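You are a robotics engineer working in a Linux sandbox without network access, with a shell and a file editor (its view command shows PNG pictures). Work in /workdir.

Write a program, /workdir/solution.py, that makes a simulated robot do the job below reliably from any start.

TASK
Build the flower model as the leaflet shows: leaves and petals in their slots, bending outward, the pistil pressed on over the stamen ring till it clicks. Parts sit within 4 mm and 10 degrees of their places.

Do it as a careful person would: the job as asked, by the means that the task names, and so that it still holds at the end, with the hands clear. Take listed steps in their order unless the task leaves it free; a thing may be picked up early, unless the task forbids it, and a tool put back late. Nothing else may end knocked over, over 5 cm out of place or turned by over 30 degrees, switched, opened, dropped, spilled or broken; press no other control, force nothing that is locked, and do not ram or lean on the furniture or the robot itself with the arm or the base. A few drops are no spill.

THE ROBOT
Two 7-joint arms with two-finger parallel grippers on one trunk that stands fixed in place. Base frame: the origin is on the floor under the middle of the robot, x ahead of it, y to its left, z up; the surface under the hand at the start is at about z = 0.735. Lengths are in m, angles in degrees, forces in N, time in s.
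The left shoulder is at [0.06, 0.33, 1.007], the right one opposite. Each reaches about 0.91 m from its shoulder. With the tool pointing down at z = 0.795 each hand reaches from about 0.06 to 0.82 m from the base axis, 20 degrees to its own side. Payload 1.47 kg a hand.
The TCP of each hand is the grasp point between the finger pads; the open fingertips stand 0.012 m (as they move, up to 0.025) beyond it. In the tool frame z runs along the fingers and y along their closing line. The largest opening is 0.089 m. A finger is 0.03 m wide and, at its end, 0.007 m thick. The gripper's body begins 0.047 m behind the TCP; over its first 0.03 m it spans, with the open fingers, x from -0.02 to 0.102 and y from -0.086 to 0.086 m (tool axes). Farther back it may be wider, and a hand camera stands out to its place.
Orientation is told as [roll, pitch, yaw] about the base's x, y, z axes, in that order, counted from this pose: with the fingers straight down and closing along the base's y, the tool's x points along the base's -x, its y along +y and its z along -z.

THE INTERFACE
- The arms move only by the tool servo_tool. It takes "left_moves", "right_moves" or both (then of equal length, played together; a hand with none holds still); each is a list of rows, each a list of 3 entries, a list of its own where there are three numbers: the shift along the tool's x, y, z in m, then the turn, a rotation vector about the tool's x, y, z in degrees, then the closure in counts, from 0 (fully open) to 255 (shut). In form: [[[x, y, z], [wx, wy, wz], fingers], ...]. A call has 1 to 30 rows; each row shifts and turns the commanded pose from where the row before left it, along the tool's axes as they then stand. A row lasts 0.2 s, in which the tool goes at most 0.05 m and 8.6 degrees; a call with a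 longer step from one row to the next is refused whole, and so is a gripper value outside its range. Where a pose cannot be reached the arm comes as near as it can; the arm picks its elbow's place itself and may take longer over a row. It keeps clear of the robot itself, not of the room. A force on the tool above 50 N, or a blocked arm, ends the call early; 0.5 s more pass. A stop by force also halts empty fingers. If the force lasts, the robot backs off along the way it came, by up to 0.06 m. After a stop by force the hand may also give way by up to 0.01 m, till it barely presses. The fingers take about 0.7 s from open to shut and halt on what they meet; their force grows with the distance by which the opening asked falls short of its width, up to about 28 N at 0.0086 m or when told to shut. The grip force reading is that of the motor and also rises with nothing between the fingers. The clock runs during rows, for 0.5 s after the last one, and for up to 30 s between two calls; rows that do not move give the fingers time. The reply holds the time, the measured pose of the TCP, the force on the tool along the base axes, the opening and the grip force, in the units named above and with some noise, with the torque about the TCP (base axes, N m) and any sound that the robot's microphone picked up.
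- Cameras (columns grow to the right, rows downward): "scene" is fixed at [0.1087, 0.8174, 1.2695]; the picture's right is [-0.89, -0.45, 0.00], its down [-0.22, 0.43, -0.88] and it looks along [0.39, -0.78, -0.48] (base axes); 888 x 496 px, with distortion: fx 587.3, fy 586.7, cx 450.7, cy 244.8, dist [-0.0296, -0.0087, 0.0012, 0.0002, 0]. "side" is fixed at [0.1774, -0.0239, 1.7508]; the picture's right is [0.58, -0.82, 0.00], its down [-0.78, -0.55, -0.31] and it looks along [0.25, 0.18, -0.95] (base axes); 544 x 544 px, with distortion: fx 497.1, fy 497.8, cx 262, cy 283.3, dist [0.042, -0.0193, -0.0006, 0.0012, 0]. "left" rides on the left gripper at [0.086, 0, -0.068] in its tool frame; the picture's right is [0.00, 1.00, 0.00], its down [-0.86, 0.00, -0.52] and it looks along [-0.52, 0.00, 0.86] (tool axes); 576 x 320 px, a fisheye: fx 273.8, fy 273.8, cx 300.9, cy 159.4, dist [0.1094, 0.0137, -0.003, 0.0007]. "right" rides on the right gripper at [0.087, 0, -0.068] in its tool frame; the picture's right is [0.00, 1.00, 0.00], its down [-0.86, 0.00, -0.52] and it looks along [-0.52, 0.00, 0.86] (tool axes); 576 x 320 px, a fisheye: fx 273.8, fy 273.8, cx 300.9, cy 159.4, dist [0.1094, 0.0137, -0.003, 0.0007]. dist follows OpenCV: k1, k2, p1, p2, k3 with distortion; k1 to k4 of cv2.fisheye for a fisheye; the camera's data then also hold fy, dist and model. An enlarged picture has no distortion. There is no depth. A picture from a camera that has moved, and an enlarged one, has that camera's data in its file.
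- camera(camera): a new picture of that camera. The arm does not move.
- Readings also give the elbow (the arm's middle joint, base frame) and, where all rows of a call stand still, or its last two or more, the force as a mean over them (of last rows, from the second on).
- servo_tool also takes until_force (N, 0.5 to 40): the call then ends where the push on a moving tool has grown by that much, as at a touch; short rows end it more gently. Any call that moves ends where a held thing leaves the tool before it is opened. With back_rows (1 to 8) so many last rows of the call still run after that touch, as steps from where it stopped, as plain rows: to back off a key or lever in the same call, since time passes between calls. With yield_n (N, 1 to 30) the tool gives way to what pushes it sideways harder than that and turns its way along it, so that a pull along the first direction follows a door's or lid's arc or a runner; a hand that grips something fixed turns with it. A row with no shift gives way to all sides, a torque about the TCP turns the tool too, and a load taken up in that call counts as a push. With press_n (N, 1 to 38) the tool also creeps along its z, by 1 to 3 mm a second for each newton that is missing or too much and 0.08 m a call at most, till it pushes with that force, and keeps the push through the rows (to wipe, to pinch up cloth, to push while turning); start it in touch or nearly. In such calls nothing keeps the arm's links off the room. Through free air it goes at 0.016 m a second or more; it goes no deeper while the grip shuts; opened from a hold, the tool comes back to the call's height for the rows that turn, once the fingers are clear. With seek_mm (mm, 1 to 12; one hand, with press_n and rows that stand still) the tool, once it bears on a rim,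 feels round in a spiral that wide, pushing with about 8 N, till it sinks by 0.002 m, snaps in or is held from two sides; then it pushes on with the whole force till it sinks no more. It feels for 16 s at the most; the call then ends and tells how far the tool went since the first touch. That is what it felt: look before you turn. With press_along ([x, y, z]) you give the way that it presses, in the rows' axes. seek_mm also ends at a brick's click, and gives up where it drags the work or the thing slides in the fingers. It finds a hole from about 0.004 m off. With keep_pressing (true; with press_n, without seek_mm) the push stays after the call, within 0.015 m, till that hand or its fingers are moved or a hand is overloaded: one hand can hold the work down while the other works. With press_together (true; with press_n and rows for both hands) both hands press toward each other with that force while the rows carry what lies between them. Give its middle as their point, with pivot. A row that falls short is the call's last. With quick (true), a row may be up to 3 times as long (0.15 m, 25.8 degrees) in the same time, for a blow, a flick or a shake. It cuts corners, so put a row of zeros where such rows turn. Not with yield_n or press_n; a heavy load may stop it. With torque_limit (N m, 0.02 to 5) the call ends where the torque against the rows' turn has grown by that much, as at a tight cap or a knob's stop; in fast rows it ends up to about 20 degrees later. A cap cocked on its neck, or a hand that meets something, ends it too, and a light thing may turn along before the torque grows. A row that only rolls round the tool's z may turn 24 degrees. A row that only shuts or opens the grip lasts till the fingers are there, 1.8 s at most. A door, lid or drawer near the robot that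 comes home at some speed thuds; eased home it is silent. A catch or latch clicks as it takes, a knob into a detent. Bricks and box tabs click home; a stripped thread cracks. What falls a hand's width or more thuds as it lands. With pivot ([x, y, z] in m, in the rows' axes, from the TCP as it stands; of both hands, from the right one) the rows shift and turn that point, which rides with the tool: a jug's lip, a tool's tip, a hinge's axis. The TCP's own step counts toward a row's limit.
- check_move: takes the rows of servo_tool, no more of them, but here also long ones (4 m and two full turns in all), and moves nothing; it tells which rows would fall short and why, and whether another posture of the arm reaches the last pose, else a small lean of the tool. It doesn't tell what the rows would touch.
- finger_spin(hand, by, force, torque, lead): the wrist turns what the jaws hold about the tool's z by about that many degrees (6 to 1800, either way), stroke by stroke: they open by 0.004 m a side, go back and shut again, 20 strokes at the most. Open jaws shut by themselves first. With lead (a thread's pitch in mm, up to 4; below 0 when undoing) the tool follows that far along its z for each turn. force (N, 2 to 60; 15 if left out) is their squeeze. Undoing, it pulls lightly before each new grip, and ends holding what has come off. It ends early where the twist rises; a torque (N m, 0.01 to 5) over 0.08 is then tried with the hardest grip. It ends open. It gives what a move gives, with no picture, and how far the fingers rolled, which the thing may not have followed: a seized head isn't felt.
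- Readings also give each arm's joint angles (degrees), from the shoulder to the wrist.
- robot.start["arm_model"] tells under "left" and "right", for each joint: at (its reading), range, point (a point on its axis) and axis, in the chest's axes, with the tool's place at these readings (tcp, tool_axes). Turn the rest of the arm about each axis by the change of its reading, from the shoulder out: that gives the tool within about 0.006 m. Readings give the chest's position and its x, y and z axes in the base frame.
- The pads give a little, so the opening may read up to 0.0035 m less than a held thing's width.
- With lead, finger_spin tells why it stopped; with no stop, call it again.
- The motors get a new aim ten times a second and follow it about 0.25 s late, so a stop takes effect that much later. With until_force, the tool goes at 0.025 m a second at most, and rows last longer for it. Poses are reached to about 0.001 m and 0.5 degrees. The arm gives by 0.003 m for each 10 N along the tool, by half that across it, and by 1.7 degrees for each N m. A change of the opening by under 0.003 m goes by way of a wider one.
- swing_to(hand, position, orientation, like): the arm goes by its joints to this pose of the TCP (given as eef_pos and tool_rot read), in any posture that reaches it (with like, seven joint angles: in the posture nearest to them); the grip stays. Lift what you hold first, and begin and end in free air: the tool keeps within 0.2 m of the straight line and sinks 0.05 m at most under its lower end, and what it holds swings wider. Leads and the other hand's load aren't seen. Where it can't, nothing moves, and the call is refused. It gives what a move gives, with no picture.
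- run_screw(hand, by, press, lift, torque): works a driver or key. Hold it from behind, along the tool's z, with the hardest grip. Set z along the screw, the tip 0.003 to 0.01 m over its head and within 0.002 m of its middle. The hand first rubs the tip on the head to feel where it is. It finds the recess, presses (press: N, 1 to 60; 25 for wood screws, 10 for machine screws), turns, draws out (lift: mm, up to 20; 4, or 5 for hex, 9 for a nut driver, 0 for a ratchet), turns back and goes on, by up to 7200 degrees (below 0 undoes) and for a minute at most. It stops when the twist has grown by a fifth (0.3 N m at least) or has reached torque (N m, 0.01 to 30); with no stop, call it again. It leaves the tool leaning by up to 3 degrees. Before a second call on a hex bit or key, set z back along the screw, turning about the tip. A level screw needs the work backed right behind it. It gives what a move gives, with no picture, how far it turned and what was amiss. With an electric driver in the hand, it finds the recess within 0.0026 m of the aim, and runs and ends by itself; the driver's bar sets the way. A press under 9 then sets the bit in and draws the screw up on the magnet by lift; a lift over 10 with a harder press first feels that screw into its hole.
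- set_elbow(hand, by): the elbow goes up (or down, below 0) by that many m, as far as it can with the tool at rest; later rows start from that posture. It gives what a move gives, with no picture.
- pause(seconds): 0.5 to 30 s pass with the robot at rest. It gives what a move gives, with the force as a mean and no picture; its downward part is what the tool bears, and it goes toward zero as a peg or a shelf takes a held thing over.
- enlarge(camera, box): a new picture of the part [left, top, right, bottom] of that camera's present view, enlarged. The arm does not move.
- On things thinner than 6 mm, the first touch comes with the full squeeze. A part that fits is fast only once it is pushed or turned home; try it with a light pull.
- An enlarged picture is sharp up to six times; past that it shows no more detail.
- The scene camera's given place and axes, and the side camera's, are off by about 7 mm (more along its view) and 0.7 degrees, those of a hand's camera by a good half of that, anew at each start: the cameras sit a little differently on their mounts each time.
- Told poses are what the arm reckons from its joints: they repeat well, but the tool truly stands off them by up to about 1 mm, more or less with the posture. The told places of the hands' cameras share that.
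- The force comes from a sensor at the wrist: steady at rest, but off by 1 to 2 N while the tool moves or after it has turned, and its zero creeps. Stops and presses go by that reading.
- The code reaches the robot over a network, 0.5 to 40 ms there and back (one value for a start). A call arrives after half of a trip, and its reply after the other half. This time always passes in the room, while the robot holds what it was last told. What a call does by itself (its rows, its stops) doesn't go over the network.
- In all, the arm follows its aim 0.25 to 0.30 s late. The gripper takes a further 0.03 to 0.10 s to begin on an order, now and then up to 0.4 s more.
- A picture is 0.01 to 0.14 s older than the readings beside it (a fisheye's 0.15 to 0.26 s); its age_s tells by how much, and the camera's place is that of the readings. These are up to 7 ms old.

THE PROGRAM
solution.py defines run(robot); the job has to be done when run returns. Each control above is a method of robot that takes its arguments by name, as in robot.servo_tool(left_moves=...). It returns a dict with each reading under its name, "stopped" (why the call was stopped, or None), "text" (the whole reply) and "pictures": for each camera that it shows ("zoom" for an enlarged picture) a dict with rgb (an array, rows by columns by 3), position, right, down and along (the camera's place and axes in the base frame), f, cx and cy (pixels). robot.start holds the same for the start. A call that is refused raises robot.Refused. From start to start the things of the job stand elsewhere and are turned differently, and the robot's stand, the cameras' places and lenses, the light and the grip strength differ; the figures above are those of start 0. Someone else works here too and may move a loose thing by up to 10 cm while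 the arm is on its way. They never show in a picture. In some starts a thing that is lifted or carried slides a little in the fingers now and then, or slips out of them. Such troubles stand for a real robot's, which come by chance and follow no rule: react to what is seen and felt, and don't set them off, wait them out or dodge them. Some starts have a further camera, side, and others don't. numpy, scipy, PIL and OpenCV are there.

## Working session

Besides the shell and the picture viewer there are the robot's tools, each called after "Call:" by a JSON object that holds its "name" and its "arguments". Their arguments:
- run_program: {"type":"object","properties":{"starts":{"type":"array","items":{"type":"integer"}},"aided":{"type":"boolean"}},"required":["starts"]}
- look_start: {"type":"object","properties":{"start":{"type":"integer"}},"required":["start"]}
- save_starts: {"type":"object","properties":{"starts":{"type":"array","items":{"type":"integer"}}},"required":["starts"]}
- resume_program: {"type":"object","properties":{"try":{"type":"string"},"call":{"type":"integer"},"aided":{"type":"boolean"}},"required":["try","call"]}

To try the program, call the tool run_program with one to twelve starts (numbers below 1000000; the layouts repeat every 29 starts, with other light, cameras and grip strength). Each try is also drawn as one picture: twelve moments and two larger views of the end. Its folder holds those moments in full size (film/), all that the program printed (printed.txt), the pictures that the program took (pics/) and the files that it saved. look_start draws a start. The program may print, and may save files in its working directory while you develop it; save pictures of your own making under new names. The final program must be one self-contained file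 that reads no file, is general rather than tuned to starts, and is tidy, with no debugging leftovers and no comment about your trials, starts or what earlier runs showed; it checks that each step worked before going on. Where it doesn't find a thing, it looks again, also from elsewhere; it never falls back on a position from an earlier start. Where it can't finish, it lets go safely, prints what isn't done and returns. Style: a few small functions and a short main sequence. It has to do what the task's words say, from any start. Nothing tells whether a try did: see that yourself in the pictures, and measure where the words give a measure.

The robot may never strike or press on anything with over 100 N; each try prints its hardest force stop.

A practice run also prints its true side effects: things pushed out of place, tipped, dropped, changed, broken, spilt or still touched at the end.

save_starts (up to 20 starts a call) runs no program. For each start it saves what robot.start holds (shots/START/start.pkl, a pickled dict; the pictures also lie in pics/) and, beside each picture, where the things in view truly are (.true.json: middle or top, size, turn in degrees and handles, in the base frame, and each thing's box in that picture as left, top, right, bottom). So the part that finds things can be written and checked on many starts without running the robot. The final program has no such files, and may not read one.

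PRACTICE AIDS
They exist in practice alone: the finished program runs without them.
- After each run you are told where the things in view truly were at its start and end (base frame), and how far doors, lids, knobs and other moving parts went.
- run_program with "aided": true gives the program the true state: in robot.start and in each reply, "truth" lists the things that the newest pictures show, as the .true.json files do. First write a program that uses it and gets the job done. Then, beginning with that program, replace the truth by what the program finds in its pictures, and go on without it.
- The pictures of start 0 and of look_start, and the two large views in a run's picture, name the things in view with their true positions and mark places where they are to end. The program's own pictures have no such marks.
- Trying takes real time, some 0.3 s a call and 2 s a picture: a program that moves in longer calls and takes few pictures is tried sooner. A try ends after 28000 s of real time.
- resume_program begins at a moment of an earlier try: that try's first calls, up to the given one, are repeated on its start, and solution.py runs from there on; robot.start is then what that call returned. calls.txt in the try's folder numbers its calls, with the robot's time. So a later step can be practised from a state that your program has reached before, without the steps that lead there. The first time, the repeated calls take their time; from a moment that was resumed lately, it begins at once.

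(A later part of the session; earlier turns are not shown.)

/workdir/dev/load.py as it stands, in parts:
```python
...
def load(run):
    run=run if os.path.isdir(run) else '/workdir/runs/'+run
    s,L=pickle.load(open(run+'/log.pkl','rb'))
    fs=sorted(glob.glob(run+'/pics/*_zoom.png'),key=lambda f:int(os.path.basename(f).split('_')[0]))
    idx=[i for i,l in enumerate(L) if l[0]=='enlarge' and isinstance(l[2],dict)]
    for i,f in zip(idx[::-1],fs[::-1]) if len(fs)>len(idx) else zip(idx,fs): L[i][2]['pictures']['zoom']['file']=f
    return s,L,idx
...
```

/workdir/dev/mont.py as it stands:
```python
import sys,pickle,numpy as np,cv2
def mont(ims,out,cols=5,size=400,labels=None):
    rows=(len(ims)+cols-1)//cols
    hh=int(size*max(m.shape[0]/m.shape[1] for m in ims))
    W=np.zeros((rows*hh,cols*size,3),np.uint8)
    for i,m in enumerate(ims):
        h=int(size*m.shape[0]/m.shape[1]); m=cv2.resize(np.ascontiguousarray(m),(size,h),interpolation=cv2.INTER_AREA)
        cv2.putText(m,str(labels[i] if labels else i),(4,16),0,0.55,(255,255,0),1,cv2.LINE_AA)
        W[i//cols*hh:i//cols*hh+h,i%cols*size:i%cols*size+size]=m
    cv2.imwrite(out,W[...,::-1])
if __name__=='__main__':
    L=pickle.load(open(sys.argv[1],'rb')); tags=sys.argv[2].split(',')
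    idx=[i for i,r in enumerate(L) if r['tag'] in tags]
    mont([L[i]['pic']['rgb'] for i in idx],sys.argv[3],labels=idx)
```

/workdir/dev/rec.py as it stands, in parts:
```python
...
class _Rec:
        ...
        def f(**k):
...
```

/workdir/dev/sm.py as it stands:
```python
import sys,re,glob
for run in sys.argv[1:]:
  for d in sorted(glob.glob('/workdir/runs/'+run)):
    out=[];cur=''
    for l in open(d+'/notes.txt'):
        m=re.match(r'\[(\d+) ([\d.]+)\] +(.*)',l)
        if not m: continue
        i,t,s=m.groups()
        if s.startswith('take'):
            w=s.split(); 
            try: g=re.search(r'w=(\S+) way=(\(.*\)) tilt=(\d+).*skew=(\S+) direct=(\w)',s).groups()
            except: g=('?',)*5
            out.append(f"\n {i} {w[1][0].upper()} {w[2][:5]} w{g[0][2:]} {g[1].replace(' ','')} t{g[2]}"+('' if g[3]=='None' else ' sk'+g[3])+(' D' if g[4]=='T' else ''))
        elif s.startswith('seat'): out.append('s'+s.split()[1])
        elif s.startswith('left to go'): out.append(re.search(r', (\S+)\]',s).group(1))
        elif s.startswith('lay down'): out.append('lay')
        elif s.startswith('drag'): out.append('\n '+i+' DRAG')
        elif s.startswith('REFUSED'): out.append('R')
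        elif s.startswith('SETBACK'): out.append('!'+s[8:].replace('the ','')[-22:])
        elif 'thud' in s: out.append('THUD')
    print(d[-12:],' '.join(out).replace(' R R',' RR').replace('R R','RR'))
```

Call:
{"name": "run_program", "arguments": {"starts": [273,274,275,276,277,278,279,280,281,282,283,284]}}

```text
start 273: the program ran to its end; ended at 1014 s after 542 calls; force stops 0; side effects: none; picture: runs/013_start273/film.png
truly, at the start (base frame, m): flower stand middle [0.656, -0.03, 0.802], turned -82.0 degrees; green leaf middle [0.513, 0.225, 0.744], turned -171.0 degrees; green leaf middle [0.587, 0.171, 0.742], turned 92.0 degrees; stamen ring middle [0.563, 0.333, 0.756], turned 159.0 degrees; pink petal middle [0.707, -0.334, 0.745], turned -158.0 degrees; pink petal middle [0.644, -0.187, 0.745], turned 100.0 degrees; pink petal middle [0.763, 0.056, 0.737], turned -147.0 degrees; pink petal middle [0.721, -0.241, 0.745], turned 178.0 degrees; pink petal middle [0.48, -0.014, 0.737], turned -168.0 degrees; pistil middle [0.68, 0.092, 0.768], turned 14.0 degrees; petal board middle [0.662, -0.264, 0.745], turned -89.0 degrees; leaf board middle [0.645, 0.23, 0.747], turned -90.0 degrees
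truly, at the end (base frame, m): flower stand middle [0.473, -0.005, 0.802], turned 0.0 degrees; green leaf middle [0.545, -0.005, 0.793], turned 0.0 degrees; green leaf middle [0.402, -0.005, 0.793], turned -180.0 degrees; stamen ring middle [0.473, -0.005, 0.874], turned 90.0 degrees; pink petal middle [0.424, 0.011, 0.88], turned 162.0 degrees; pink petal middle [0.522, 0.012, 0.88], turned 18.0 degrees; pink petal middle [0.472, 0.047, 0.88], turned 90.0 degrees; pink petal middle [0.502, -0.048, 0.88], turned -54.0 degrees; pink petal middle [0.443, -0.046, 0.88], turned -126.0 degrees; pistil middle [0.473, -0.005, 0.892], turned -110.0 degrees; folded blue t-shirt middle [0.626, -0.567, 0.766], turned -89.0 degrees
Setback: the stand is not in sight
Setback: the stand is not in sight
Setback: swing_to was refused: it found no way there; nothing moved
The flower is built.

start 274: the program ran to its end; ended at 2398 s after 1172 calls; force stops 0; side effects: none; picture: runs/013_start274/film.png
truly, at the start (base frame, m): flower stand middle [0.568, -0.085, 0.802], turned 83.0 degrees; green leaf middle [0.764, 0.186, 0.74], turned 166.0 degrees; green leaf middle [0.625, 0.101, 0.745], turned 46.0 degrees; stamen ring middle [0.468, 0.109, 0.756], turned 147.0 degrees; pink petal middle [0.732, -0.049, 0.737], turned -101.0 degrees; pink petal middle [0.455, -0.383, 0.738], turned 77.0 degrees; pink petal middle [0.616, -0.311, 0.745], turned -144.0 degrees; pink petal middle [0.419, -0.075, 0.737], turned -50.0 degrees; pink petal middle [0.719, -0.121, 0.737], turned -150.0 degrees; pistil middle [0.497, 0.305, 0.768], turned -153.0 degrees; petal board middle [0.579, -0.339, 0.745], turned -102.0 degrees; leaf board middle [0.6, 0.178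, 0.747], turned -89.0 degrees
truly, at the end (base frame, m): flower stand middle [0.536, -0.027, 0.802], turned 1.0 degrees; green leaf middle [0.464, -0.028, 0.793], turned -179.0 degrees; green leaf middle [0.608, -0.026, 0.793], turned 1.0 degrees; stamen ring middle [0.536, -0.027, 0.874], turned 46.0 degrees; pink petal middle [0.733, -0.049, 0.739], turned -143.0 degrees; pink petal middle [0.41, -0.192, 0.737], turned 93.0 degrees; pink petal middle [0.536, 0.024, 0.88], turned 91.0 degrees; pink petal middle [0.419, -0.075, 0.737], turned -50.0 degrees; pink petal middle [0.486, -0.014, 0.88], turned 163.0 degrees; pistil middle [0.536, -0.027, 0.892], turned -11.0 degrees; petal board middle [0.581, -0.339, 0.745], turned -102.0 degrees
Setback: the stand is not in sight
Setback: no way to lay the leaf down
Not done: petal of step 5, petal of step 6, petal of step 6

start 275: the program ran to its end; ended at 1122 s after 606 calls; force stops 0; side effects: none; picture: runs/013_start275/film.png
truly, at the start (base frame, m): flower stand middle [0.665, 0.048, 0.802], turned 72.0 degrees; green leaf middle [0.586, 0.368, 0.741], turned -48.0 degrees; green leaf middle [0.524, 0.305, 0.746], turned 32.0 degrees; stamen ring middle [0.491, 0.179, 0.756], turned 0.0 degrees; pink petal middle [0.616, -0.244, 0.741], turned -120.0 degrees; pink petal middle [0.489, -0.01, 0.737], turned 141.0 degrees; pink petal middle [0.684, -0.29, 0.737], turned -178.0 degrees; pink petal middle [0.435, -0.271, 0.737], turned -128.0 degrees; pink petal middle [0.478, -0.156, 0.741], turned -70.0 degrees; pistil middle [0.543, 0.101, 0.768], turned 178.0 degrees; petal board middle [0.602, -0.172, 0.745], turned -94.0 degrees; leaf board middle [0.581, 0.284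, 0.747], turned -84.0 degrees; folded blue t-shirt middle [0.575, -0.517, 0.766], turned -89.0 degrees; folded green t-shirt middle [0.578, -0.513, 0.745], turned -91.0 degrees
truly, at the end (base frame, m): flower stand middle [0.43, -0.027, 0.802], turned -1.0 degrees; green leaf middle [0.502, -0.029, 0.793], turned -1.0 degrees; green leaf middle [0.358, -0.025, 0.793], turned 179.0 degrees; stamen ring middle [0.43, -0.027, 0.874], turned 89.0 degrees; pink petal middle [0.458, -0.071, 0.88], turned -55.0 degrees; pink petal middle [0.382, -0.01, 0.88], turned 161.0 degrees; pink petal middle [0.479, -0.012, 0.88], turned 17.0 degrees; pink petal middle [0.43, 0.025, 0.88], turned 89.0 degrees; pink petal middle [0.399, -0.068, 0.88], turned -127.0 degrees; pistil middle [0.43, -0.027, 0.892], turned 158.0 degrees; folded blue t-shirt middle [0.575, -0.517, 0.766], turned -89.0 degrees; folded green t-shirt middle [0.578, -0.513, 0.745], turned -91.0 degrees; leaf board middle [0.581, 0.284, 0.747], turned -84.0 degrees
Setback: the petal or stand is not where it should be
Setback: swing_to was refused: it found no way there; nothing moved
The flower is built.

start 276: the program ran to its end; ended at 532 s after 298 calls; force stops 0; side effects: flower leaf on the floor; picture: runs/013_start276/film.png
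truly, at the start (base frame, m): flower stand middle [0.684, 0.013, 0.802], turned -96.0 degrees; green leaf middle [0.635, 0.227, 0.748], turned 164.0 degrees; green leaf middle [0.732, 0.149, 0.74], turned 127.0 degrees; stamen ring middle [0.471, 0.253, 0.756], turned 137.0 degrees; pink petal middle [0.596, 0.066, 0.737], turned 29.0 degrees; pink petal middle [0.486, -0.3, 0.737], turned -129.0 degrees; pink petal middle [0.769, -0.272, 0.741], turned 39.0 degrees; pink petal middle [0.473, -0.07, 0.737], turned -108.0 degrees; pink petal middle [0.681, -0.139, 0.737], turned 3.0 degrees; pistil middle [0.575, 0.118, 0.746], turned 17.0 degrees; leaf board middle [0.634, 0.239, 0.747], turned -88.0 degrees; petal board middle [0.645, -0.25, 0.745], turned -90.0 degrees
truly, at the end (base frame, m): flower stand middle [0.473, -0.048, 0.802], turned -180.0 degrees; green leaf middle [0.401, -0.048, 0.793], turned -180.0 degrees; green leaf middle [0.434, 0.441, 0.018], turned -105.0 degrees; stamen ring middle [0.471, 0.253, 0.756], turned 137.0 degrees; pink petal middle [0.596, 0.066, 0.737], turned 29.0 degrees; pink petal middle [0.486, -0.3, 0.737], turned -129.0 degrees; pink petal middle [0.769, -0.272, 0.741], turned 39.0 degrees; pink petal middle [0.367, -0.238, 0.737], turned 0.0 degrees; pink petal middle [0.681, -0.139, 0.737], turned 3.0 degrees; pistil middle [0.575, 0.118, 0.746], turned 17.0 degrees; folded blue t-shirt middle [0.626, -0.567, 0.766], turned -89.0 degrees; folded green t-shirt middle [0.629, -0.563, 0.745], turned -91.0 degrees
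Setback: the fingers missed the stand
Setback: stopped (left hand): the held thing left the tool
Setback: no leaf is in sight
Setback: no leaf is in sight
Setback: no leaf is in sight
Setback: no leaf is in sight
Setback: no leaf is in sight
Not done: leaf of step 2, stamen ring of step 3, pistil of step 4, petal of step 5, petal of step 5, petal of step 5, petal of step 6, petal of step 6

start 277: the program ran to its end; ended at 867 s after 490 calls; force stops 0; side effects: none; picture: runs/013_start277/film.png
truly, at the start (base frame, m): flower stand middle [0.479, 0.029, 0.802], turned -74.0 degrees; green leaf middle [0.692, 0.339, 0.743], turned 137.0 degrees; green leaf middle [0.563, 0.357, 0.741], turned 91.0 degrees; stamen ring middle [0.745, 0.158, 0.756], turned -138.0 degrees; pink petal middle [0.477, 0.192, 0.737], turned 105.0 degrees; pink petal middle [0.658, -0.327, 0.737], turned -153.0 degrees; pink petal middle [0.405, -0.099, 0.737], turned 168.0 degrees; pink petal middle [0.71, -0.168, 0.741], turned -62.0 degrees; pink petal middle [0.445, -0.253, 0.737], turned 108.0 degrees; pistil middle [0.499, 0.403, 0.768], turned -47.0 degrees; leaf board middle [0.607, 0.304, 0.747], turned -91.0 degrees; petal board middle [0.595, -0.2, 0.745], turned -90.0 degrees
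truly, at the end (base frame, m): flower stand middle [0.494, 0.013, 0.802], turned 0.0 degrees; green leaf middle [0.422, 0.013, 0.793], turned 180.0 degrees; green leaf middle [0.565, 0.014, 0.793], turned 0.0 degrees; stamen ring middle [0.494, 0.013, 0.874], turned -90.0 degrees; pink petal middle [0.542, 0.031, 0.88], turned 18.0 degrees; pink petal middle [0.445, 0.03, 0.88], turned 162.0 degrees; pink petal middle [0.463, -0.028, 0.88], turned -126.0 degrees; pink petal middle [0.524, -0.028, 0.88], turned -54.0 degrees; pink petal middle [0.494, 0.065, 0.88], turned 90.0 degrees; pistil middle [0.494, 0.013, 0.892], turned -91.0 degrees; folded blue t-shirt middle [0.575, -0.517, 0.766], turned -89.0 degrees; folded green t-shirt middle [0.578, -0.513, 0.745], turned -91.0 degrees; leaf board middle [0.607, 0.305, 0.747], turned -90.0 degrees
The flower is built.

start 278: the program ran to its end; ended at 871 s after 476 calls; force stops 0; side effects: none; picture: runs/013_start278/film.png
truly, at the start (base frame, m): flower stand middle [0.602, 0.013, 0.802], turned -87.0 degrees; green leaf middle [0.357, 0.132, 0.74], turned 17.0 degrees; green leaf middle [0.646, 0.264, 0.745], turned -148.0 degrees; stamen ring middle [0.512, 0.322, 0.764], turned -42.0 degrees; pink petal middle [0.491, -0.282, 0.741], turned 179.0 degrees; pink petal middle [0.452, -0.021, 0.737], turned -77.0 degrees; pink petal middle [0.444, 0.089, 0.737], turned -137.0 degrees; pink petal middle [0.683, -0.265, 0.741], turned -179.0 degrees; pink petal middle [0.743, -0.085, 0.737], turned -20.0 degrees; pistil middle [0.732, 0.014, 0.768], turned 14.0 degrees; petal board middle [0.567, -0.19, 0.745], turned -84.0 degrees
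truly, at the end (base frame, m): flower stand middle [0.557, 0.036, 0.802], turned -1.0 degrees; green leaf middle [0.485, 0.038, 0.793], turned 179.0 degrees; green leaf middle [0.628, 0.035, 0.793], turned -1.0 degrees; stamen ring middle [0.557, 0.036, 0.874], turned -1.0 degrees; pink petal middle [0.587, -0.006, 0.88], turned -55.0 degrees; pink petal middle [0.556, 0.088, 0.88], turned 89.0 degrees; pink petal middle [0.525, -0.004, 0.88], turned -127.0 degrees; pink petal middle [0.508, 0.053, 0.88], turned 161.0 degrees; pink petal middle [0.606, 0.052, 0.88], turned 17.0 degrees; pistil middle [0.557, 0.036, 0.892], turned 30.0 degrees; folded blue t-shirt middle [0.576, -0.517, 0.766], turned -89.0 degrees; folded green t-shirt middle [0.579, -0.513, 0.745], turned -91.0 degrees; leaf board middle [0.615, 0.278, 0.747], turned -98.0 degrees; petal board middle [0.571, -0.194, 0.745], turned -86.0 degrees
Setback: stopped in row 10 (right hand): the held thing left the tool
The flower is built.

start 279: the program ran to its end; ended at 1127 s after 579 calls; force stops 0; side effects: none; picture: runs/013_start279/film.png
truly, at the start (base frame, m): flower stand middle [0.517, -0.104, 0.802], turned -25.0 degrees; green leaf middle [0.699, -0.152, 0.74], turned -103.0 degrees; green leaf middle [0.568, 0.083, 0.744], turned -47.0 degrees; stamen ring middle [0.486, 0.041, 0.756], turned -136.0 degrees; pink petal middle [0.491, -0.223, 0.738], turned 31.0 degrees; pink petal middle [0.396, -0.414, 0.737], turned -69.0 degrees; pink petal middle [0.616, -0.254, 0.745], turned -114.0 degrees; pink petal middle [0.537, -0.388, 0.741], turned 107.0 degrees; pink petal middle [0.784, -0.236, 0.737], turned -20.0 degrees; pistil middle [0.696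, 0.059, 0.745], turned -161.0 degrees; leaf board middle [0.591, 0.182, 0.747], turned -88.0 degrees; petal board middle [0.595, -0.3, 0.745], turned -90.0 degrees; folded blue t-shirt middle [0.575, -0.617, 0.766], turned -89.0 degrees; folded green t-shirt middle [0.578, -0.613, 0.745], turned -91.0 degrees
truly, at the end (base frame, m): flower stand middle [0.452, -0.069, 0.802], turned 0.0 degrees; green leaf middle [0.38, -0.068, 0.793], turned -180.0 degrees; green leaf middle [0.523, -0.068, 0.793], turned 0.0 degrees; stamen ring middle [0.452, -0.068, 0.874], turned -179.0 degrees; pink petal middle [0.5, -0.052, 0.88], turned 18.0 degrees; pink petal middle [0.451, -0.017, 0.88], turned 90.0 degrees; pink petal middle [0.42, -0.11, 0.88], turned -126.0 degrees; pink petal middle [0.402, -0.053, 0.88], turned 162.0 degrees; pink petal middle [0.48, -0.112, 0.88], turned -54.0 degrees; pistil middle [0.452, -0.069, 0.892], turned -165.0 degrees; petal board middle [0.595, -0.3, 0.745], turned -90.0 degrees; folded blue t-shirt middle [0.575, -0.617, 0.766], turned -89.0 degrees; folded green t-shirt middle [0.578, -0.613, 0.745], turned -91.0 degrees
The flower is built.

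start 280: the program ran to its end; ended at 1186 s after 628 calls; force stops 0; side effects: none; picture: runs/013_start280/film.png
truly, at the start (base frame, m): flower stand middle [0.578, -0.141, 0.802], turned -72.0 degrees; green leaf middle [0.469, 0.111, 0.74], turned -53.0 degrees; green leaf middle [0.709, 0.226, 0.74], turned -111.0 degrees; stamen ring middle [0.611, 0.072, 0.764], turned 119.0 degrees; pink petal middle [0.708, -0.347, 0.741], turned -17.0 degrees; pink petal middle [0.426, -0.319, 0.737], turned -169.0 degrees; pink petal middle [0.366, -0.108, 0.737], turned -173.0 degrees; pink petal middle [0.449, -0.427, 0.737], turned 102.0 degrees; pink petal middle [0.714, -0.149, 0.737], turned 73.0 degrees; pistil middle [0.46, 0.157, 0.768], turned 60.0 degrees; leaf board middle [0.611, 0.14, 0.747], turned -83.0 degrees; petal board middle [0.604, -0.339, 0.745], turned -95.0 degrees
truly, at the end (base frame, m): flower stand middle [0.517, -0.027, 0.802], turned 0.0 degrees; green leaf middle [0.589, -0.028, 0.793], turned 0.0 degrees; green leaf middle [0.445, -0.027, 0.793], turned 180.0 degrees; stamen ring middle [0.517, -0.027, 0.874], turned 91.0 degrees; pink petal middle [0.468, -0.011, 0.88], turned 162.0 degrees; pink petal middle [0.547, -0.069, 0.88], turned -54.0 degrees; pink petal middle [0.516, 0.024, 0.88], turned 90.0 degrees; pink petal middle [0.486, -0.069, 0.88], turned -126.0 degrees; pink petal middle [0.566, -0.011, 0.88], turned 18.0 degrees; pistil middle [0.517, -0.027, 0.892], turned -161.0 degrees; petal board middle [0.604, -0.339, 0.745], turned -95.0 degrees
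Setback: the arm fell short of a pose
Setback: swing_to was refused: it found no way there; nothing moved
The flower is built.

start 281: the program ran to its end; ended at 1250 s after 682 calls; force stops 0; side effects: none; picture: runs/013_start281/film.png
truly, at the start (base frame, m): flower stand middle [0.625, 0.029, 0.802], turned -92.0 degrees; green leaf middle [0.618, 0.18, 0.74], turned 9.0 degrees; green leaf middle [0.773, -0.016, 0.74], turned -107.0 degrees; stamen ring middle [0.516, 0.149, 0.756], turned -30.0 degrees; pink petal middle [0.559, -0.35, 0.737], turned -79.0 degrees; pink petal middle [0.508, 0.042, 0.737], turned 65.0 degrees; pink petal middle [0.494, -0.259, 0.737], turned -139.0 degrees; pink petal middle [0.539, -0.124, 0.739], turned -79.0 degrees; pink petal middle [0.751, 0.092, 0.737], turned -5.0 degrees; pistil middle [0.733, 0.226, 0.776], turned 70.0 degrees; petal board middle [0.643, -0.188, 0.745], turned -86.0 degrees
truly, at the end (base frame, m): flower stand middle [0.43, 0.014, 0.802], turned -180.0 degrees; green leaf middle [0.358, 0.014, 0.793], turned -180.0 degrees; green leaf middle [0.501, 0.013, 0.793], turned 0.0 degrees; stamen ring middle [0.43, 0.014, 0.874], turned -90.0 degrees; pink petal middle [0.46, 0.055, 0.88], turned 54.0 degrees; pink petal middle [0.4, 0.056, 0.88], turned 126.0 degrees; pink petal middle [0.479, -0.002, 0.88], turned -18.0 degrees; pink petal middle [0.431, -0.038, 0.88], turned -90.0 degrees; pink petal middle [0.381, -0.002, 0.88], turned -162.0 degrees; pistil middle [0.43, 0.014, 0.892], turned -5.0 degrees; folded blue t-shirt middle [0.626, -0.517, 0.766], turned -89.0 degrees; folded green t-shirt middle [0.629, -0.513, 0.745], turned -91.0 degrees
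Setback: swing_to was refused: it found no way there; nothing moved
Setback: the fingers missed the stand
Setback: swing_to was refused: it found no way there; nothing moved
The flower is built.

start 282: the program ran to its end; ended at 1052 s after 583 calls; force stops 0; side effects: none; picture: runs/013_start282/film.png
truly, at the start (base frame, m): flower stand middle [0.611, -0.002, 0.802], turned -84.0 degrees; green leaf middle [0.651, 0.193, 0.748], turned -45.0 degrees; green leaf middle [0.624, 0.34, 0.74], turned -101.0 degrees; stamen ring middle [0.515, 0.136, 0.756], turned 95.0 degrees; pink petal middle [0.429, 0.067, 0.737], turned -117.0 degrees; pink petal middle [0.404, -0.285, 0.737], turned 43.0 degrees; pink petal middle [0.428, -0.164, 0.737], turned 170.0 degrees; pink petal middle [0.469, -0.028, 0.737], turned 80.0 degrees; pink petal middle [0.686, -0.311, 0.745], turned -127.0 degrees; pistil middle [0.769, 0.099, 0.768], turned 145.0 degrees; petal board middle [0.601, -0.257, 0.745], turned -91.0 degrees; leaf board middle [0.577, 0.235, 0.747], turned -94.0 degrees
truly, at the end (base frame, m): flower stand middle [0.514, -0.028, 0.802], turned 0.0 degrees; green leaf middle [0.586, -0.028, 0.793], turned 0.0 degrees; green leaf middle [0.442, -0.028, 0.793], turned -180.0 degrees; stamen ring middle [0.514, -0.028, 0.874], turned -180.0 degrees; pink petal middle [0.563, -0.012, 0.88], turned 18.0 degrees; pink petal middle [0.514, 0.023, 0.88], turned 90.0 degrees; pink petal middle [0.465, -0.013, 0.88], turned 162.0 degrees; pink petal middle [0.484, -0.07, 0.88], turned -126.0 degrees; pink petal middle [0.544, -0.07, 0.88], turned -54.0 degrees; pistil middle [0.514, -0.028, 0.892], turned 163.0 degrees; folded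 blue t-shirt middle [0.576, -0.567, 0.766], turned -89.0 degrees; folded green t-shirt middle [0.579, -0.563, 0.745], turned -91.0 degrees; petal board middle [0.601, -0.257, 0.745], turned -91.0 degrees; leaf board middle [0.575, 0.235, 0.747], turned -87.0 degrees
Setback: the leaf is not where it should be
Setback: the arm fell short of a pose
The flower is built.

start 283: the program ran to its end; ended at 967 s after 391 calls; force stops 0; side effects: none; picture: runs/013_start283/film.png
truly, at the start (base frame, m): flower stand middle [0.744, -0.109, 0.802], turned -17.0 degrees; green leaf middle [0.653, 0.23, 0.741], turned 65.0 degrees; green leaf middle [0.718, 0.053, 0.737], turned -81.0 degrees; stamen ring middle [0.524, 0.3, 0.754], turned 21.0 degrees; pink petal middle [0.553, -0.299, 0.742], turned -125.0 degrees; pink petal middle [0.629, -0.438, 0.737], turned -49.0 degrees; pink petal middle [0.495, 0.038, 0.737], turned 97.0 degrees; pink petal middle [0.629, -0.141, 0.737], turned 120.0 degrees; pink petal middle [0.57, -0.184, 0.737], turned -9.0 degrees; pistil middle [0.581, 0.049, 0.745], turned -16.0 degrees; leaf board middle [0.645, 0.18, 0.747], turned -90.0 degrees; petal board middle [0.645, -0.3, 0.745], turned -90.0 degrees
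truly, at the end (base frame, m): flower stand middle [0.452, -0.048, 0.802], turned 0.0 degrees; green leaf middle [0.653, 0.23, 0.741], turned 65.0 degrees; green leaf middle [0.43, -0.492, 0.737], turned 61.0 degrees; stamen ring middle [0.524, 0.3, 0.754], turned 21.0 degrees; pink petal middle [0.553, -0.299, 0.742], turned -125.0 degrees; pink petal middle [0.629, -0.438, 0.737], turned -49.0 degrees; pink petal middle [0.39, 0.141, 0.737], turned 0.0 degrees; pink petal middle [0.432, -0.279, 0.737], turned 0.0 degrees; pink petal middle [0.57, -0.184, 0.737], turned -9.0 degrees; pistil middle [0.581, 0.049, 0.745], turned -16.0 degrees; folded blue t-shirt middle [0.626, -0.617, 0.766], turned -89.0 degrees; folded green t-shirt middle [0.629, -0.613, 0.745], turned -91.0 degrees; petal board middle [0.645, -0.3, 0.745], turned -90.0 degrees
Setback: the leaf or stand is not where it should be
Setback: the leaf or stand is not where it should be
Setback: the leaf or stand is not where it should be
Setback: the leaf or stand is not where it should be
Setback: the leaf or stand is not where it should be
Setback: the leaf or stand is not where it should be
Not done: leaf of step 2, leaf of step 2, stamen ring of step 3, pistil of step 4, petal of step 5, petal of step 5, petal of step 5, petal of step 6, petal of step 6

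start 284: the program ran to its end; ended at 1294 s after 662 calls; force stops 0; side effects: none; picture: runs/013_start284/film.png
truly, at the start (base frame, m): flower stand middle [0.457, -0.06, 0.802], turned 116.0 degrees; green leaf middle [0.689, 0.061, 0.744], turned -41.0 degrees; green leaf middle [0.734, 0.136, 0.743], turned -40.0 degrees; stamen ring middle [0.632, -0.1, 0.756], turned -65.0 degrees; pink petal middle [0.413, -0.252, 0.737], turned -134.0 degrees; pink petal middle [0.555, -0.175, 0.737], turned 97.0 degrees; pink petal middle [0.651, -0.314, 0.745], turned 139.0 degrees; pink petal middle [0.485, -0.41, 0.737], turned 153.0 degrees; pink petal middle [0.659, -0.475, 0.741], turned -140.0 degrees; pistil middle [0.63, 0.124, 0.776], turned -55.0 degrees; leaf board middle [0.646, 0.141, 0.747], turned -93.0 degrees; petal board middle [0.676, -0.365, 0.745], turned -88.0 degrees
truly, at the end (base frame, m): flower stand middle [0.474, -0.005, 0.802], turned 180.0 degrees; green leaf middle [0.546, -0.005, 0.793], turned 0.0 degrees; green leaf middle [0.403, -0.004, 0.793], turned 180.0 degrees; stamen ring middle [0.474, -0.004, 0.874], turned 89.0 degrees; pink petal middle [0.425, -0.02, 0.88], turned -162.0 degrees; pink petal middle [0.524, -0.02, 0.88], turned -18.0 degrees; pink petal middle [0.476, -0.056, 0.88], turned -90.0 degrees; pink petal middle [0.506, 0.036, 0.88], turned 54.0 degrees; pink petal middle [0.445, 0.038, 0.88], turned 126.0 degrees; pistil middle [0.474, -0.005, 0.892], turned 175.0 degrees
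Setback: the stand is not in sight
Setback: swing_to was refused: it found no way there; nothing moved
The flower is built.
```

```bash
cd /workdir; python dev/sm.py '013_start27[46]' 013_start283; python dev/sm.py '013_*' | grep -v " D s[0-9] [-0-9.]* $" | grep "!\|start\| D .* .*[0-9] .*[0-9] .*[0-9] $\|DRAG" | awk '/start/{p=($0!~/274|276|283/)} p'
```

```text
013_start274 !stand is not in sight 
 26 R stand w008 (-5,0,0,10) t5 
 56 L leaf w007 (-45,180,0,5) t58 D s1 -0.111 
 97 L leaf w007 (105,0,0,10) t9 lay 
 129 L leaf w007 (35,0,0,5) t66 D R s0 104.7 105.2 104.7 104.7 105.0 105.2 !o way to lay leaf down THUD 
 214 R leaf w014 (95,0,7,5) t22 sk40 lay 
 246 R leaf w037 (-65,0,0,10) t1 lay 
 278 R leaf w037 (-5,180,0,10) t61 D s0 0.178 
 319 L stame w044 (-5,180,0,10) t5 D s2 -0.525 
 360 L pisti w019 (-5,0,0,10) t4 D s3 -1.2 
 402 R petal w051 (-35,0,0,10) t30 D s5 -0.663 
 443 R petal w051 (-45,0,7,5) t21 D s4 -0.858 
 484 R petal w014 (-65,0,-7,5) t0 sk-20 lay 
 516 R petal w014 (-65,180,0,5) t3 lay 
 548 R petal w014 (-65,0,0,5) t2 lay 
 580 R petal w014 (-65,180,0,5) t3 lay 
 612 R petal w014 (-65,0,0,5) t2 lay 
 644 R petal w014 (-65,180,0,5) t3 lay 
 676 R petal w014 (-65,0,0,5) t0 lay 
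 708 R petal w014 (-65,180,0,5) t1 lay 
 740 R petal w014 (-65,0,0,5) t2 lay 
 772 R petal w014 (-65,180,0,5) t1 lay 
 804 R petal w014 (-65,0,0,5) t3 lay 
 836 R petal w014 (-65,180,0,5) t1 lay 
 868 R petal w014 (-65,0,0,5) t1 lay 
 900 R petal w014 (-65,180,0,5) t1 lay 
 932 R petal w014 (-65,0,0,5) t0 lay 
 964 R petal w014 (-65,180,0,5) t3 lay 
 996 R petal w014 (-65,0,0,5) t3 lay 
 1028 R petal w014 (-65,180,0,5) t2 lay 
 1060 R petal w014 (-65,0,0,5) t1 lay 
 1092 R petal w014 (-65,180,0,5) t2 lay 
 1124 R petal w014 (-65,0,0,5) t2 lay 
 1156 R petal w014 (-65,180,-7,5) t1 lay
013_start276 
 17 R petal w051 (-55,0,0,10) t10 lay 
 49 L stand w008 (-5,0,0,10) t5 !fingers missed stand 
 75 R stand w008 (-5,0,0,10) t5 
 105 L leaf w007 (-95,180,0,5) t12 lay 
 137 L leaf w007 (-35,180,0,5) t67 D s0 0.315 
 178 L leaf w007 (65,0,7,10) t39 sk20 lay 
 210 L leaf w007 (35,0,7,5) t69 D R THUD !: held thing left tool THUD !no leaf is in sight !no leaf is in sight !no leaf is in sight !no leaf is in sight !no leaf is in sight
013_start283 
 17 L petal w051 (-65,0,0,10) t1 lay 
 49 R petal w051 (-65,0,0,10) t1 lay 
 81 R stand w008 (-5,0,0,10) t5 
 111 R leaf w037 (-5,180,0,10) t59 D s1 0.306 0.586 lay !not where it should be 
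 167 R leaf w037 (-5,180,0,10) t60 D s1 0.329 lay !not where it should be 
 215 R leaf w037 (-5,180,0,10) t60 D s1 0.254 lay !not where it should be 
 263 R leaf w037 (-5,180,0,10) t61 D s1 0.757 lay !not where it should be 
 311 R leaf w037 (-5,180,0,10) t60 D s1 0.435 lay !not where it should be 
 359 R leaf w037 (-5,180,0,10) t60 D s1 0.561 lay !not where it should be
013_start273 !stand is not in sight !stand is not in sight 
 462 R petal w051 (-55,0,7,5) t22 D RRRR lay !y there; nothing moved 
013_start275 
 351 R petal w051 (-45,180,-7,5) t15 D s6 -0.596 lay !not where it should be 
 522 R petal w051 (-55,0,7,5) t10 D RRRR lay RR !y there; nothing moved 
013_start277 
013_start278 
 253 R petal w051 (-15,180,7,10) t44 D !: held thing left tool 
013_start279 
013_start280 
 79 L leaf w007 (35,0,0,5) t65 D R s0 105.7 0.256 !m fell short of a pose 
 369 R petal w051 (-35,0,7,5) t30 D RRRR lay RRRR !y there; nothing moved 
013_start281 
 17 R petal w051 (-105,0,0,10) t41 lay RRRR !y there; nothing moved 
 52 L stand w008 (-5,180,0,10) t5 !fingers missed stand 
 569 L petal w051 (-45,0,7,10) t20 D RRRR lay RRRR !y there; nothing moved 
013_start282 
 79 L leaf w007 (55,0,0,5) t50 D R lay R !not where it should be 
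 122 L leaf w007 (35,0,0,5) t64 D R s0 105.2 105.3 105.3 0.368 !m fell short of a pose 
013_start284 !stand is not in sight 
 410 R petal w051 (-45,0,7,5) t20 D RRRR lay RRRR !y there; nothing moved 
```

```bash
cd /workdir/dev; export OMP_NUM_THREADS=1; cat > lg.py <<'E'
from load import *
for a in sys.argv[1:]:
    r,i0,i1=a.split(','); s,L,idx=load(sorted(glob.glob('/workdir/runs/*start'+r))[-1]); print(a)
    for i in range(int(i0),int(i1)):
        n,k,o,t=L[i]
        if n=='enlarge': continue
        h=k.get('hand') or ('left' if 'left_moves' in k else 'right'); f=lambda v,m=1:' '.join('%.0f'%(x*m) for x in v)
        print(' ',i,n[:2],h[0],('-> '+f(k['position'],1e3)+' like '+f(k['like'])) if n=='swing_to' else '', 'REF' if isinstance(o,str) else '| '+f(o[h+'_eef_pos'],1e3)+' q '+f(o[h+'_joint angles'])+' w%.1f'%(1e3*o[h+'_gripper_width'])+' F '+f(o[h+'_contact_force'])+(' STOP' if o['stopped'] else ''))
E
python lg.py 274,137,152 276,218,226 273,470,480 281,25,36 281,55,62 284,420,428; grep -v follow ../runs/013_start274/notes.txt | awk -F'[][ ]' '$2>=140 && $2<=152' | cut -c1-200
```

```text
274,137,152
  137 se l  | 390 207 802 q -18 16 3 150 79 70 -160 w7.2 F 0 0 -0
  138 se l  | 390 208 1045 q -21 -27 2 149 68 87 -118 w7.2 F 0 -0 -0
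  139 sw l -> 571 -4 1045 like 12 61 10 56 35 83 116 REF
  140 sw l -> 537 130 1075 like -4 17 6 103 51 85 -1 | 537 130 1075 q -5 14 6 96 51 92 6 w7.2 F -0 -0 -0
  141 sw l -> 571 -4 1045 like 12 61 10 56 35 83 116 | 571 -4 1044 q 2 43 27 57 28 96 132 w7.2 F 0 0 0
  142 sw r -> 539 -187 1101 like 30 -3 -21 102 18 74 108 | 539 -187 1100 q 28 -3 -19 102 18 74 108 w88.9 F 0 -1 0
  143 se l  | 571 -4 1044 q 2 43 27 57 28 96 132 w7.2 F 0 -0 0
  146 se l  | 595 -11 930 q 6 56 24 52 24 93 126 w7.2 F 0 -0 1 STOP
  149 se l  | 595 -10 929 q 6 56 24 52 24 93 126 w7.2 F 0 -0 1 STOP
  150 se l  | 596 -10 929 q 6 57 24 50 24 94 127 w7.2 F -0 -0 0 STOP
276,218,226
  218 se l  | 406 140 808 q -14 56 36 87 6 103 -139 w5.1 F 0 0 -0
  219 se l  | 406 141 1045 q -19 38 44 78 19 126 -127 w5.1 F -0 0 -0
  220 sw l -> 544 -30 1045 like 20 47 2 80 45 76 108 REF
  221 sw l -> 468 28 1075 like 1 43 23 79 32 101 -9 | 455 52 1066 q -1 36 29 67 26 117 -20 w0.0 F -1 1 -0 STOP
  222 sw l -> 413 212 1247 like 21 -38 2 116 -7 71 24 | 412 212 1247 q 20 -38 2 116 -7 70 24 w0.0 F 0 2 -0
  223 se l  | 413 212 1247 q 20 -38 2 116 -7 70 24 w88.7 F 0 1 -1
  224 sw r -> 413 -212 1247 like 21 -38 2 116 -7 71 24 | 412 -211 1248 q 20 -38 2 116 -6 71 23 w88.4 F 0 -0 1
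  225 se r  | 413 -212 1247 q 20 -38 2 116 -6 71 23 w88.4 F 0 -0 0
273,470,480
  470 se r  | 628 -159 810 q 31 32 -10 103 -23 43 -76 w51.2 F -0 -0 0
  471 se r  | 628 -160 1045 q 30 19 -7 83 -19 74 -88 w51.2 F -0 -0 -0
  472 sw r -> 509 7 1045 like 47 16 9 133 63 -35 -36 REF
  473 sw r -> 571 95 1075 like 38 18 1 108 22 20 -62 | 571 96 1075 q 34 12 4 99 13 34 -53 w51.2 F 1 1 -0
  474 sw r -> 509 7 1045 like 47 16 9 133 63 -35 -36 REF
  475 sw r -> 547 120 1075 like 41 14 7 116 38 -0 -45 | 547 120 1075 q 51 8 -8 112 23 10 -29 w51.2 F 1 1 -0
  476 sw r -> 509 7 1045 like 47 16 9 133 63 -35 -36 REF
  477 sw r -> 537 97 1075 like 49 12 1 123 43 -12 -32 | 536 98 1075 q 76 5 -34 122 -1 1 9 w51.2 F 2 1 0
  478 sw r -> 509 7 1045 like 47 16 9 133 63 -35 -36 REF
  479 sw r -> 606 -81 1045 like 28 51 0 74 -12 61 -56 | 606 -81 1045 q 37 33 -14 59 -2 94 -65 w51.2 F 1 1 0
281,25,36
  25 se r  | 514 51 803 q 44 40 -25 110 -84 -38 59 w51.2 F 0 0 -0
  26 se r  | 514 50 1045 q 56 28 -43 81 -124 -57 114 w51.2 F 1 -0 0
  27 sw r -> 363 -165 1045 like -10 15 20 143 45 48 -148 REF
  28 sw r -> 714 -125 1075 like 23 21 -12 112 -40 -5 -17 REF
  29 sw r -> 647 38 1097 like 40 25 -27 96 -82 -31 49 | 648 38 1097 q 39 24 -27 88 -96 -32 65 w51.2 F 0 0 -0
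  30 sw r -> 714 -125 1075 like 23 21 -12 112 -40 -5 -17 REF
  31 sw r -> 705 -27 1094 like 31 23 -19 100 -68 -18 24 REF
  32 se r  | 648 38 892 q 43 43 -27 109 -39 -46 8 w51.2 F 0 -1 0 STOP
  33 se r  | 648 39 894 q 43 43 -27 109 -39 -46 8 w66.8 F 0 -0 0
  34 se r  | 612 4 918 q 45 34 -30 122 -40 -48 5 w66.8 F 0 0 -0
  35 se r  | 612 4 1045 q 39 16 -25 116 -66 -32 25 w66.8 F 0 0 -0
281,55,62
  57 se l  | 624 34 920 q 28 32 -1 82 4 62 143 w29.6 F -0 -0 0
  58 se l  | 625 31 882 q 28 34 -1 84 4 57 143 w29.6 F 0 0 -0
  59 se l  | 625 31 882 q 28 34 -1 84 4 57 143 w0.0 F -0 0 -0
  60 se l  | 622 35 937 q 28 31 -2 81 4 64 143 w0.0 F 1 0 0
  61 se l  | 622 35 1045 q 28 31 -2 63 4 82 144 w0.0 F 0 0 0
284,420,428
  420 sw r -> 450 28 1045 like 16 19 11 107 43 68 -120 REF
  421 sw r -> 697 -180 1191 like -14 3 22 112 -55 1 -93 REF
  422 sw r -> 583 -145 1181 like -29 -6 28 114 -104 -32 -80 | 582 -145 1182 q -36 -6 35 106 -115 -35 -66 w51.3 F -0 -0 -0
  423 sw r -> 697 -180 1191 like -14 3 22 112 -55 1 -93 REF
  424 sw r -> 653 -145 1243 like -25 -1 29 109 -85 -17 -80 | 653 -145 1243 q -10 2 20 89 -144 -18 -19 w51.3 F -0 -0 -0
  425 sw r -> 697 -180 1191 like -14 3 22 112 -55 1 -93 REF
  426 sw r -> 551 -168 1045 like 12 22 8 135 21 2 148 REF
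  427 sw r -> 679 -75 1103 like 1 12 14 112 -61 -8 64 REF
[140 275.1] REFUSED swing_to it found no way there; nothing moved
[142 281.5]    cost 0.818
[146 284.2]    seat 0 in hand [-2.1, -0.8, -1.2][-2.6, 5.0, 3.0] gap 13.0
[147 290.1]    >> stopped in row 7 (left hand): the force on the tool changed by as much as was asked; the commanded pose now lies on the row's line, as far along as th
[149 290.1]    hover [-17.0, 4.1, 104.4][0.2, -1.5, 1.9]
[150 292.0]    >> stopped in row 5 (left hand): the force on the tool changed by as much as was asked; the commanded pose now lies on the row's line, as far along as th
[151 293.5]    >> stopped in row 5 (left hand): the force on the tool changed by as much as was asked; the commanded pose now lies on the row's line, as far along as th
[151 293.5]    left to go [-18.7, 5.4, 104.7] [-0.1, -0.2, 0.3]
```

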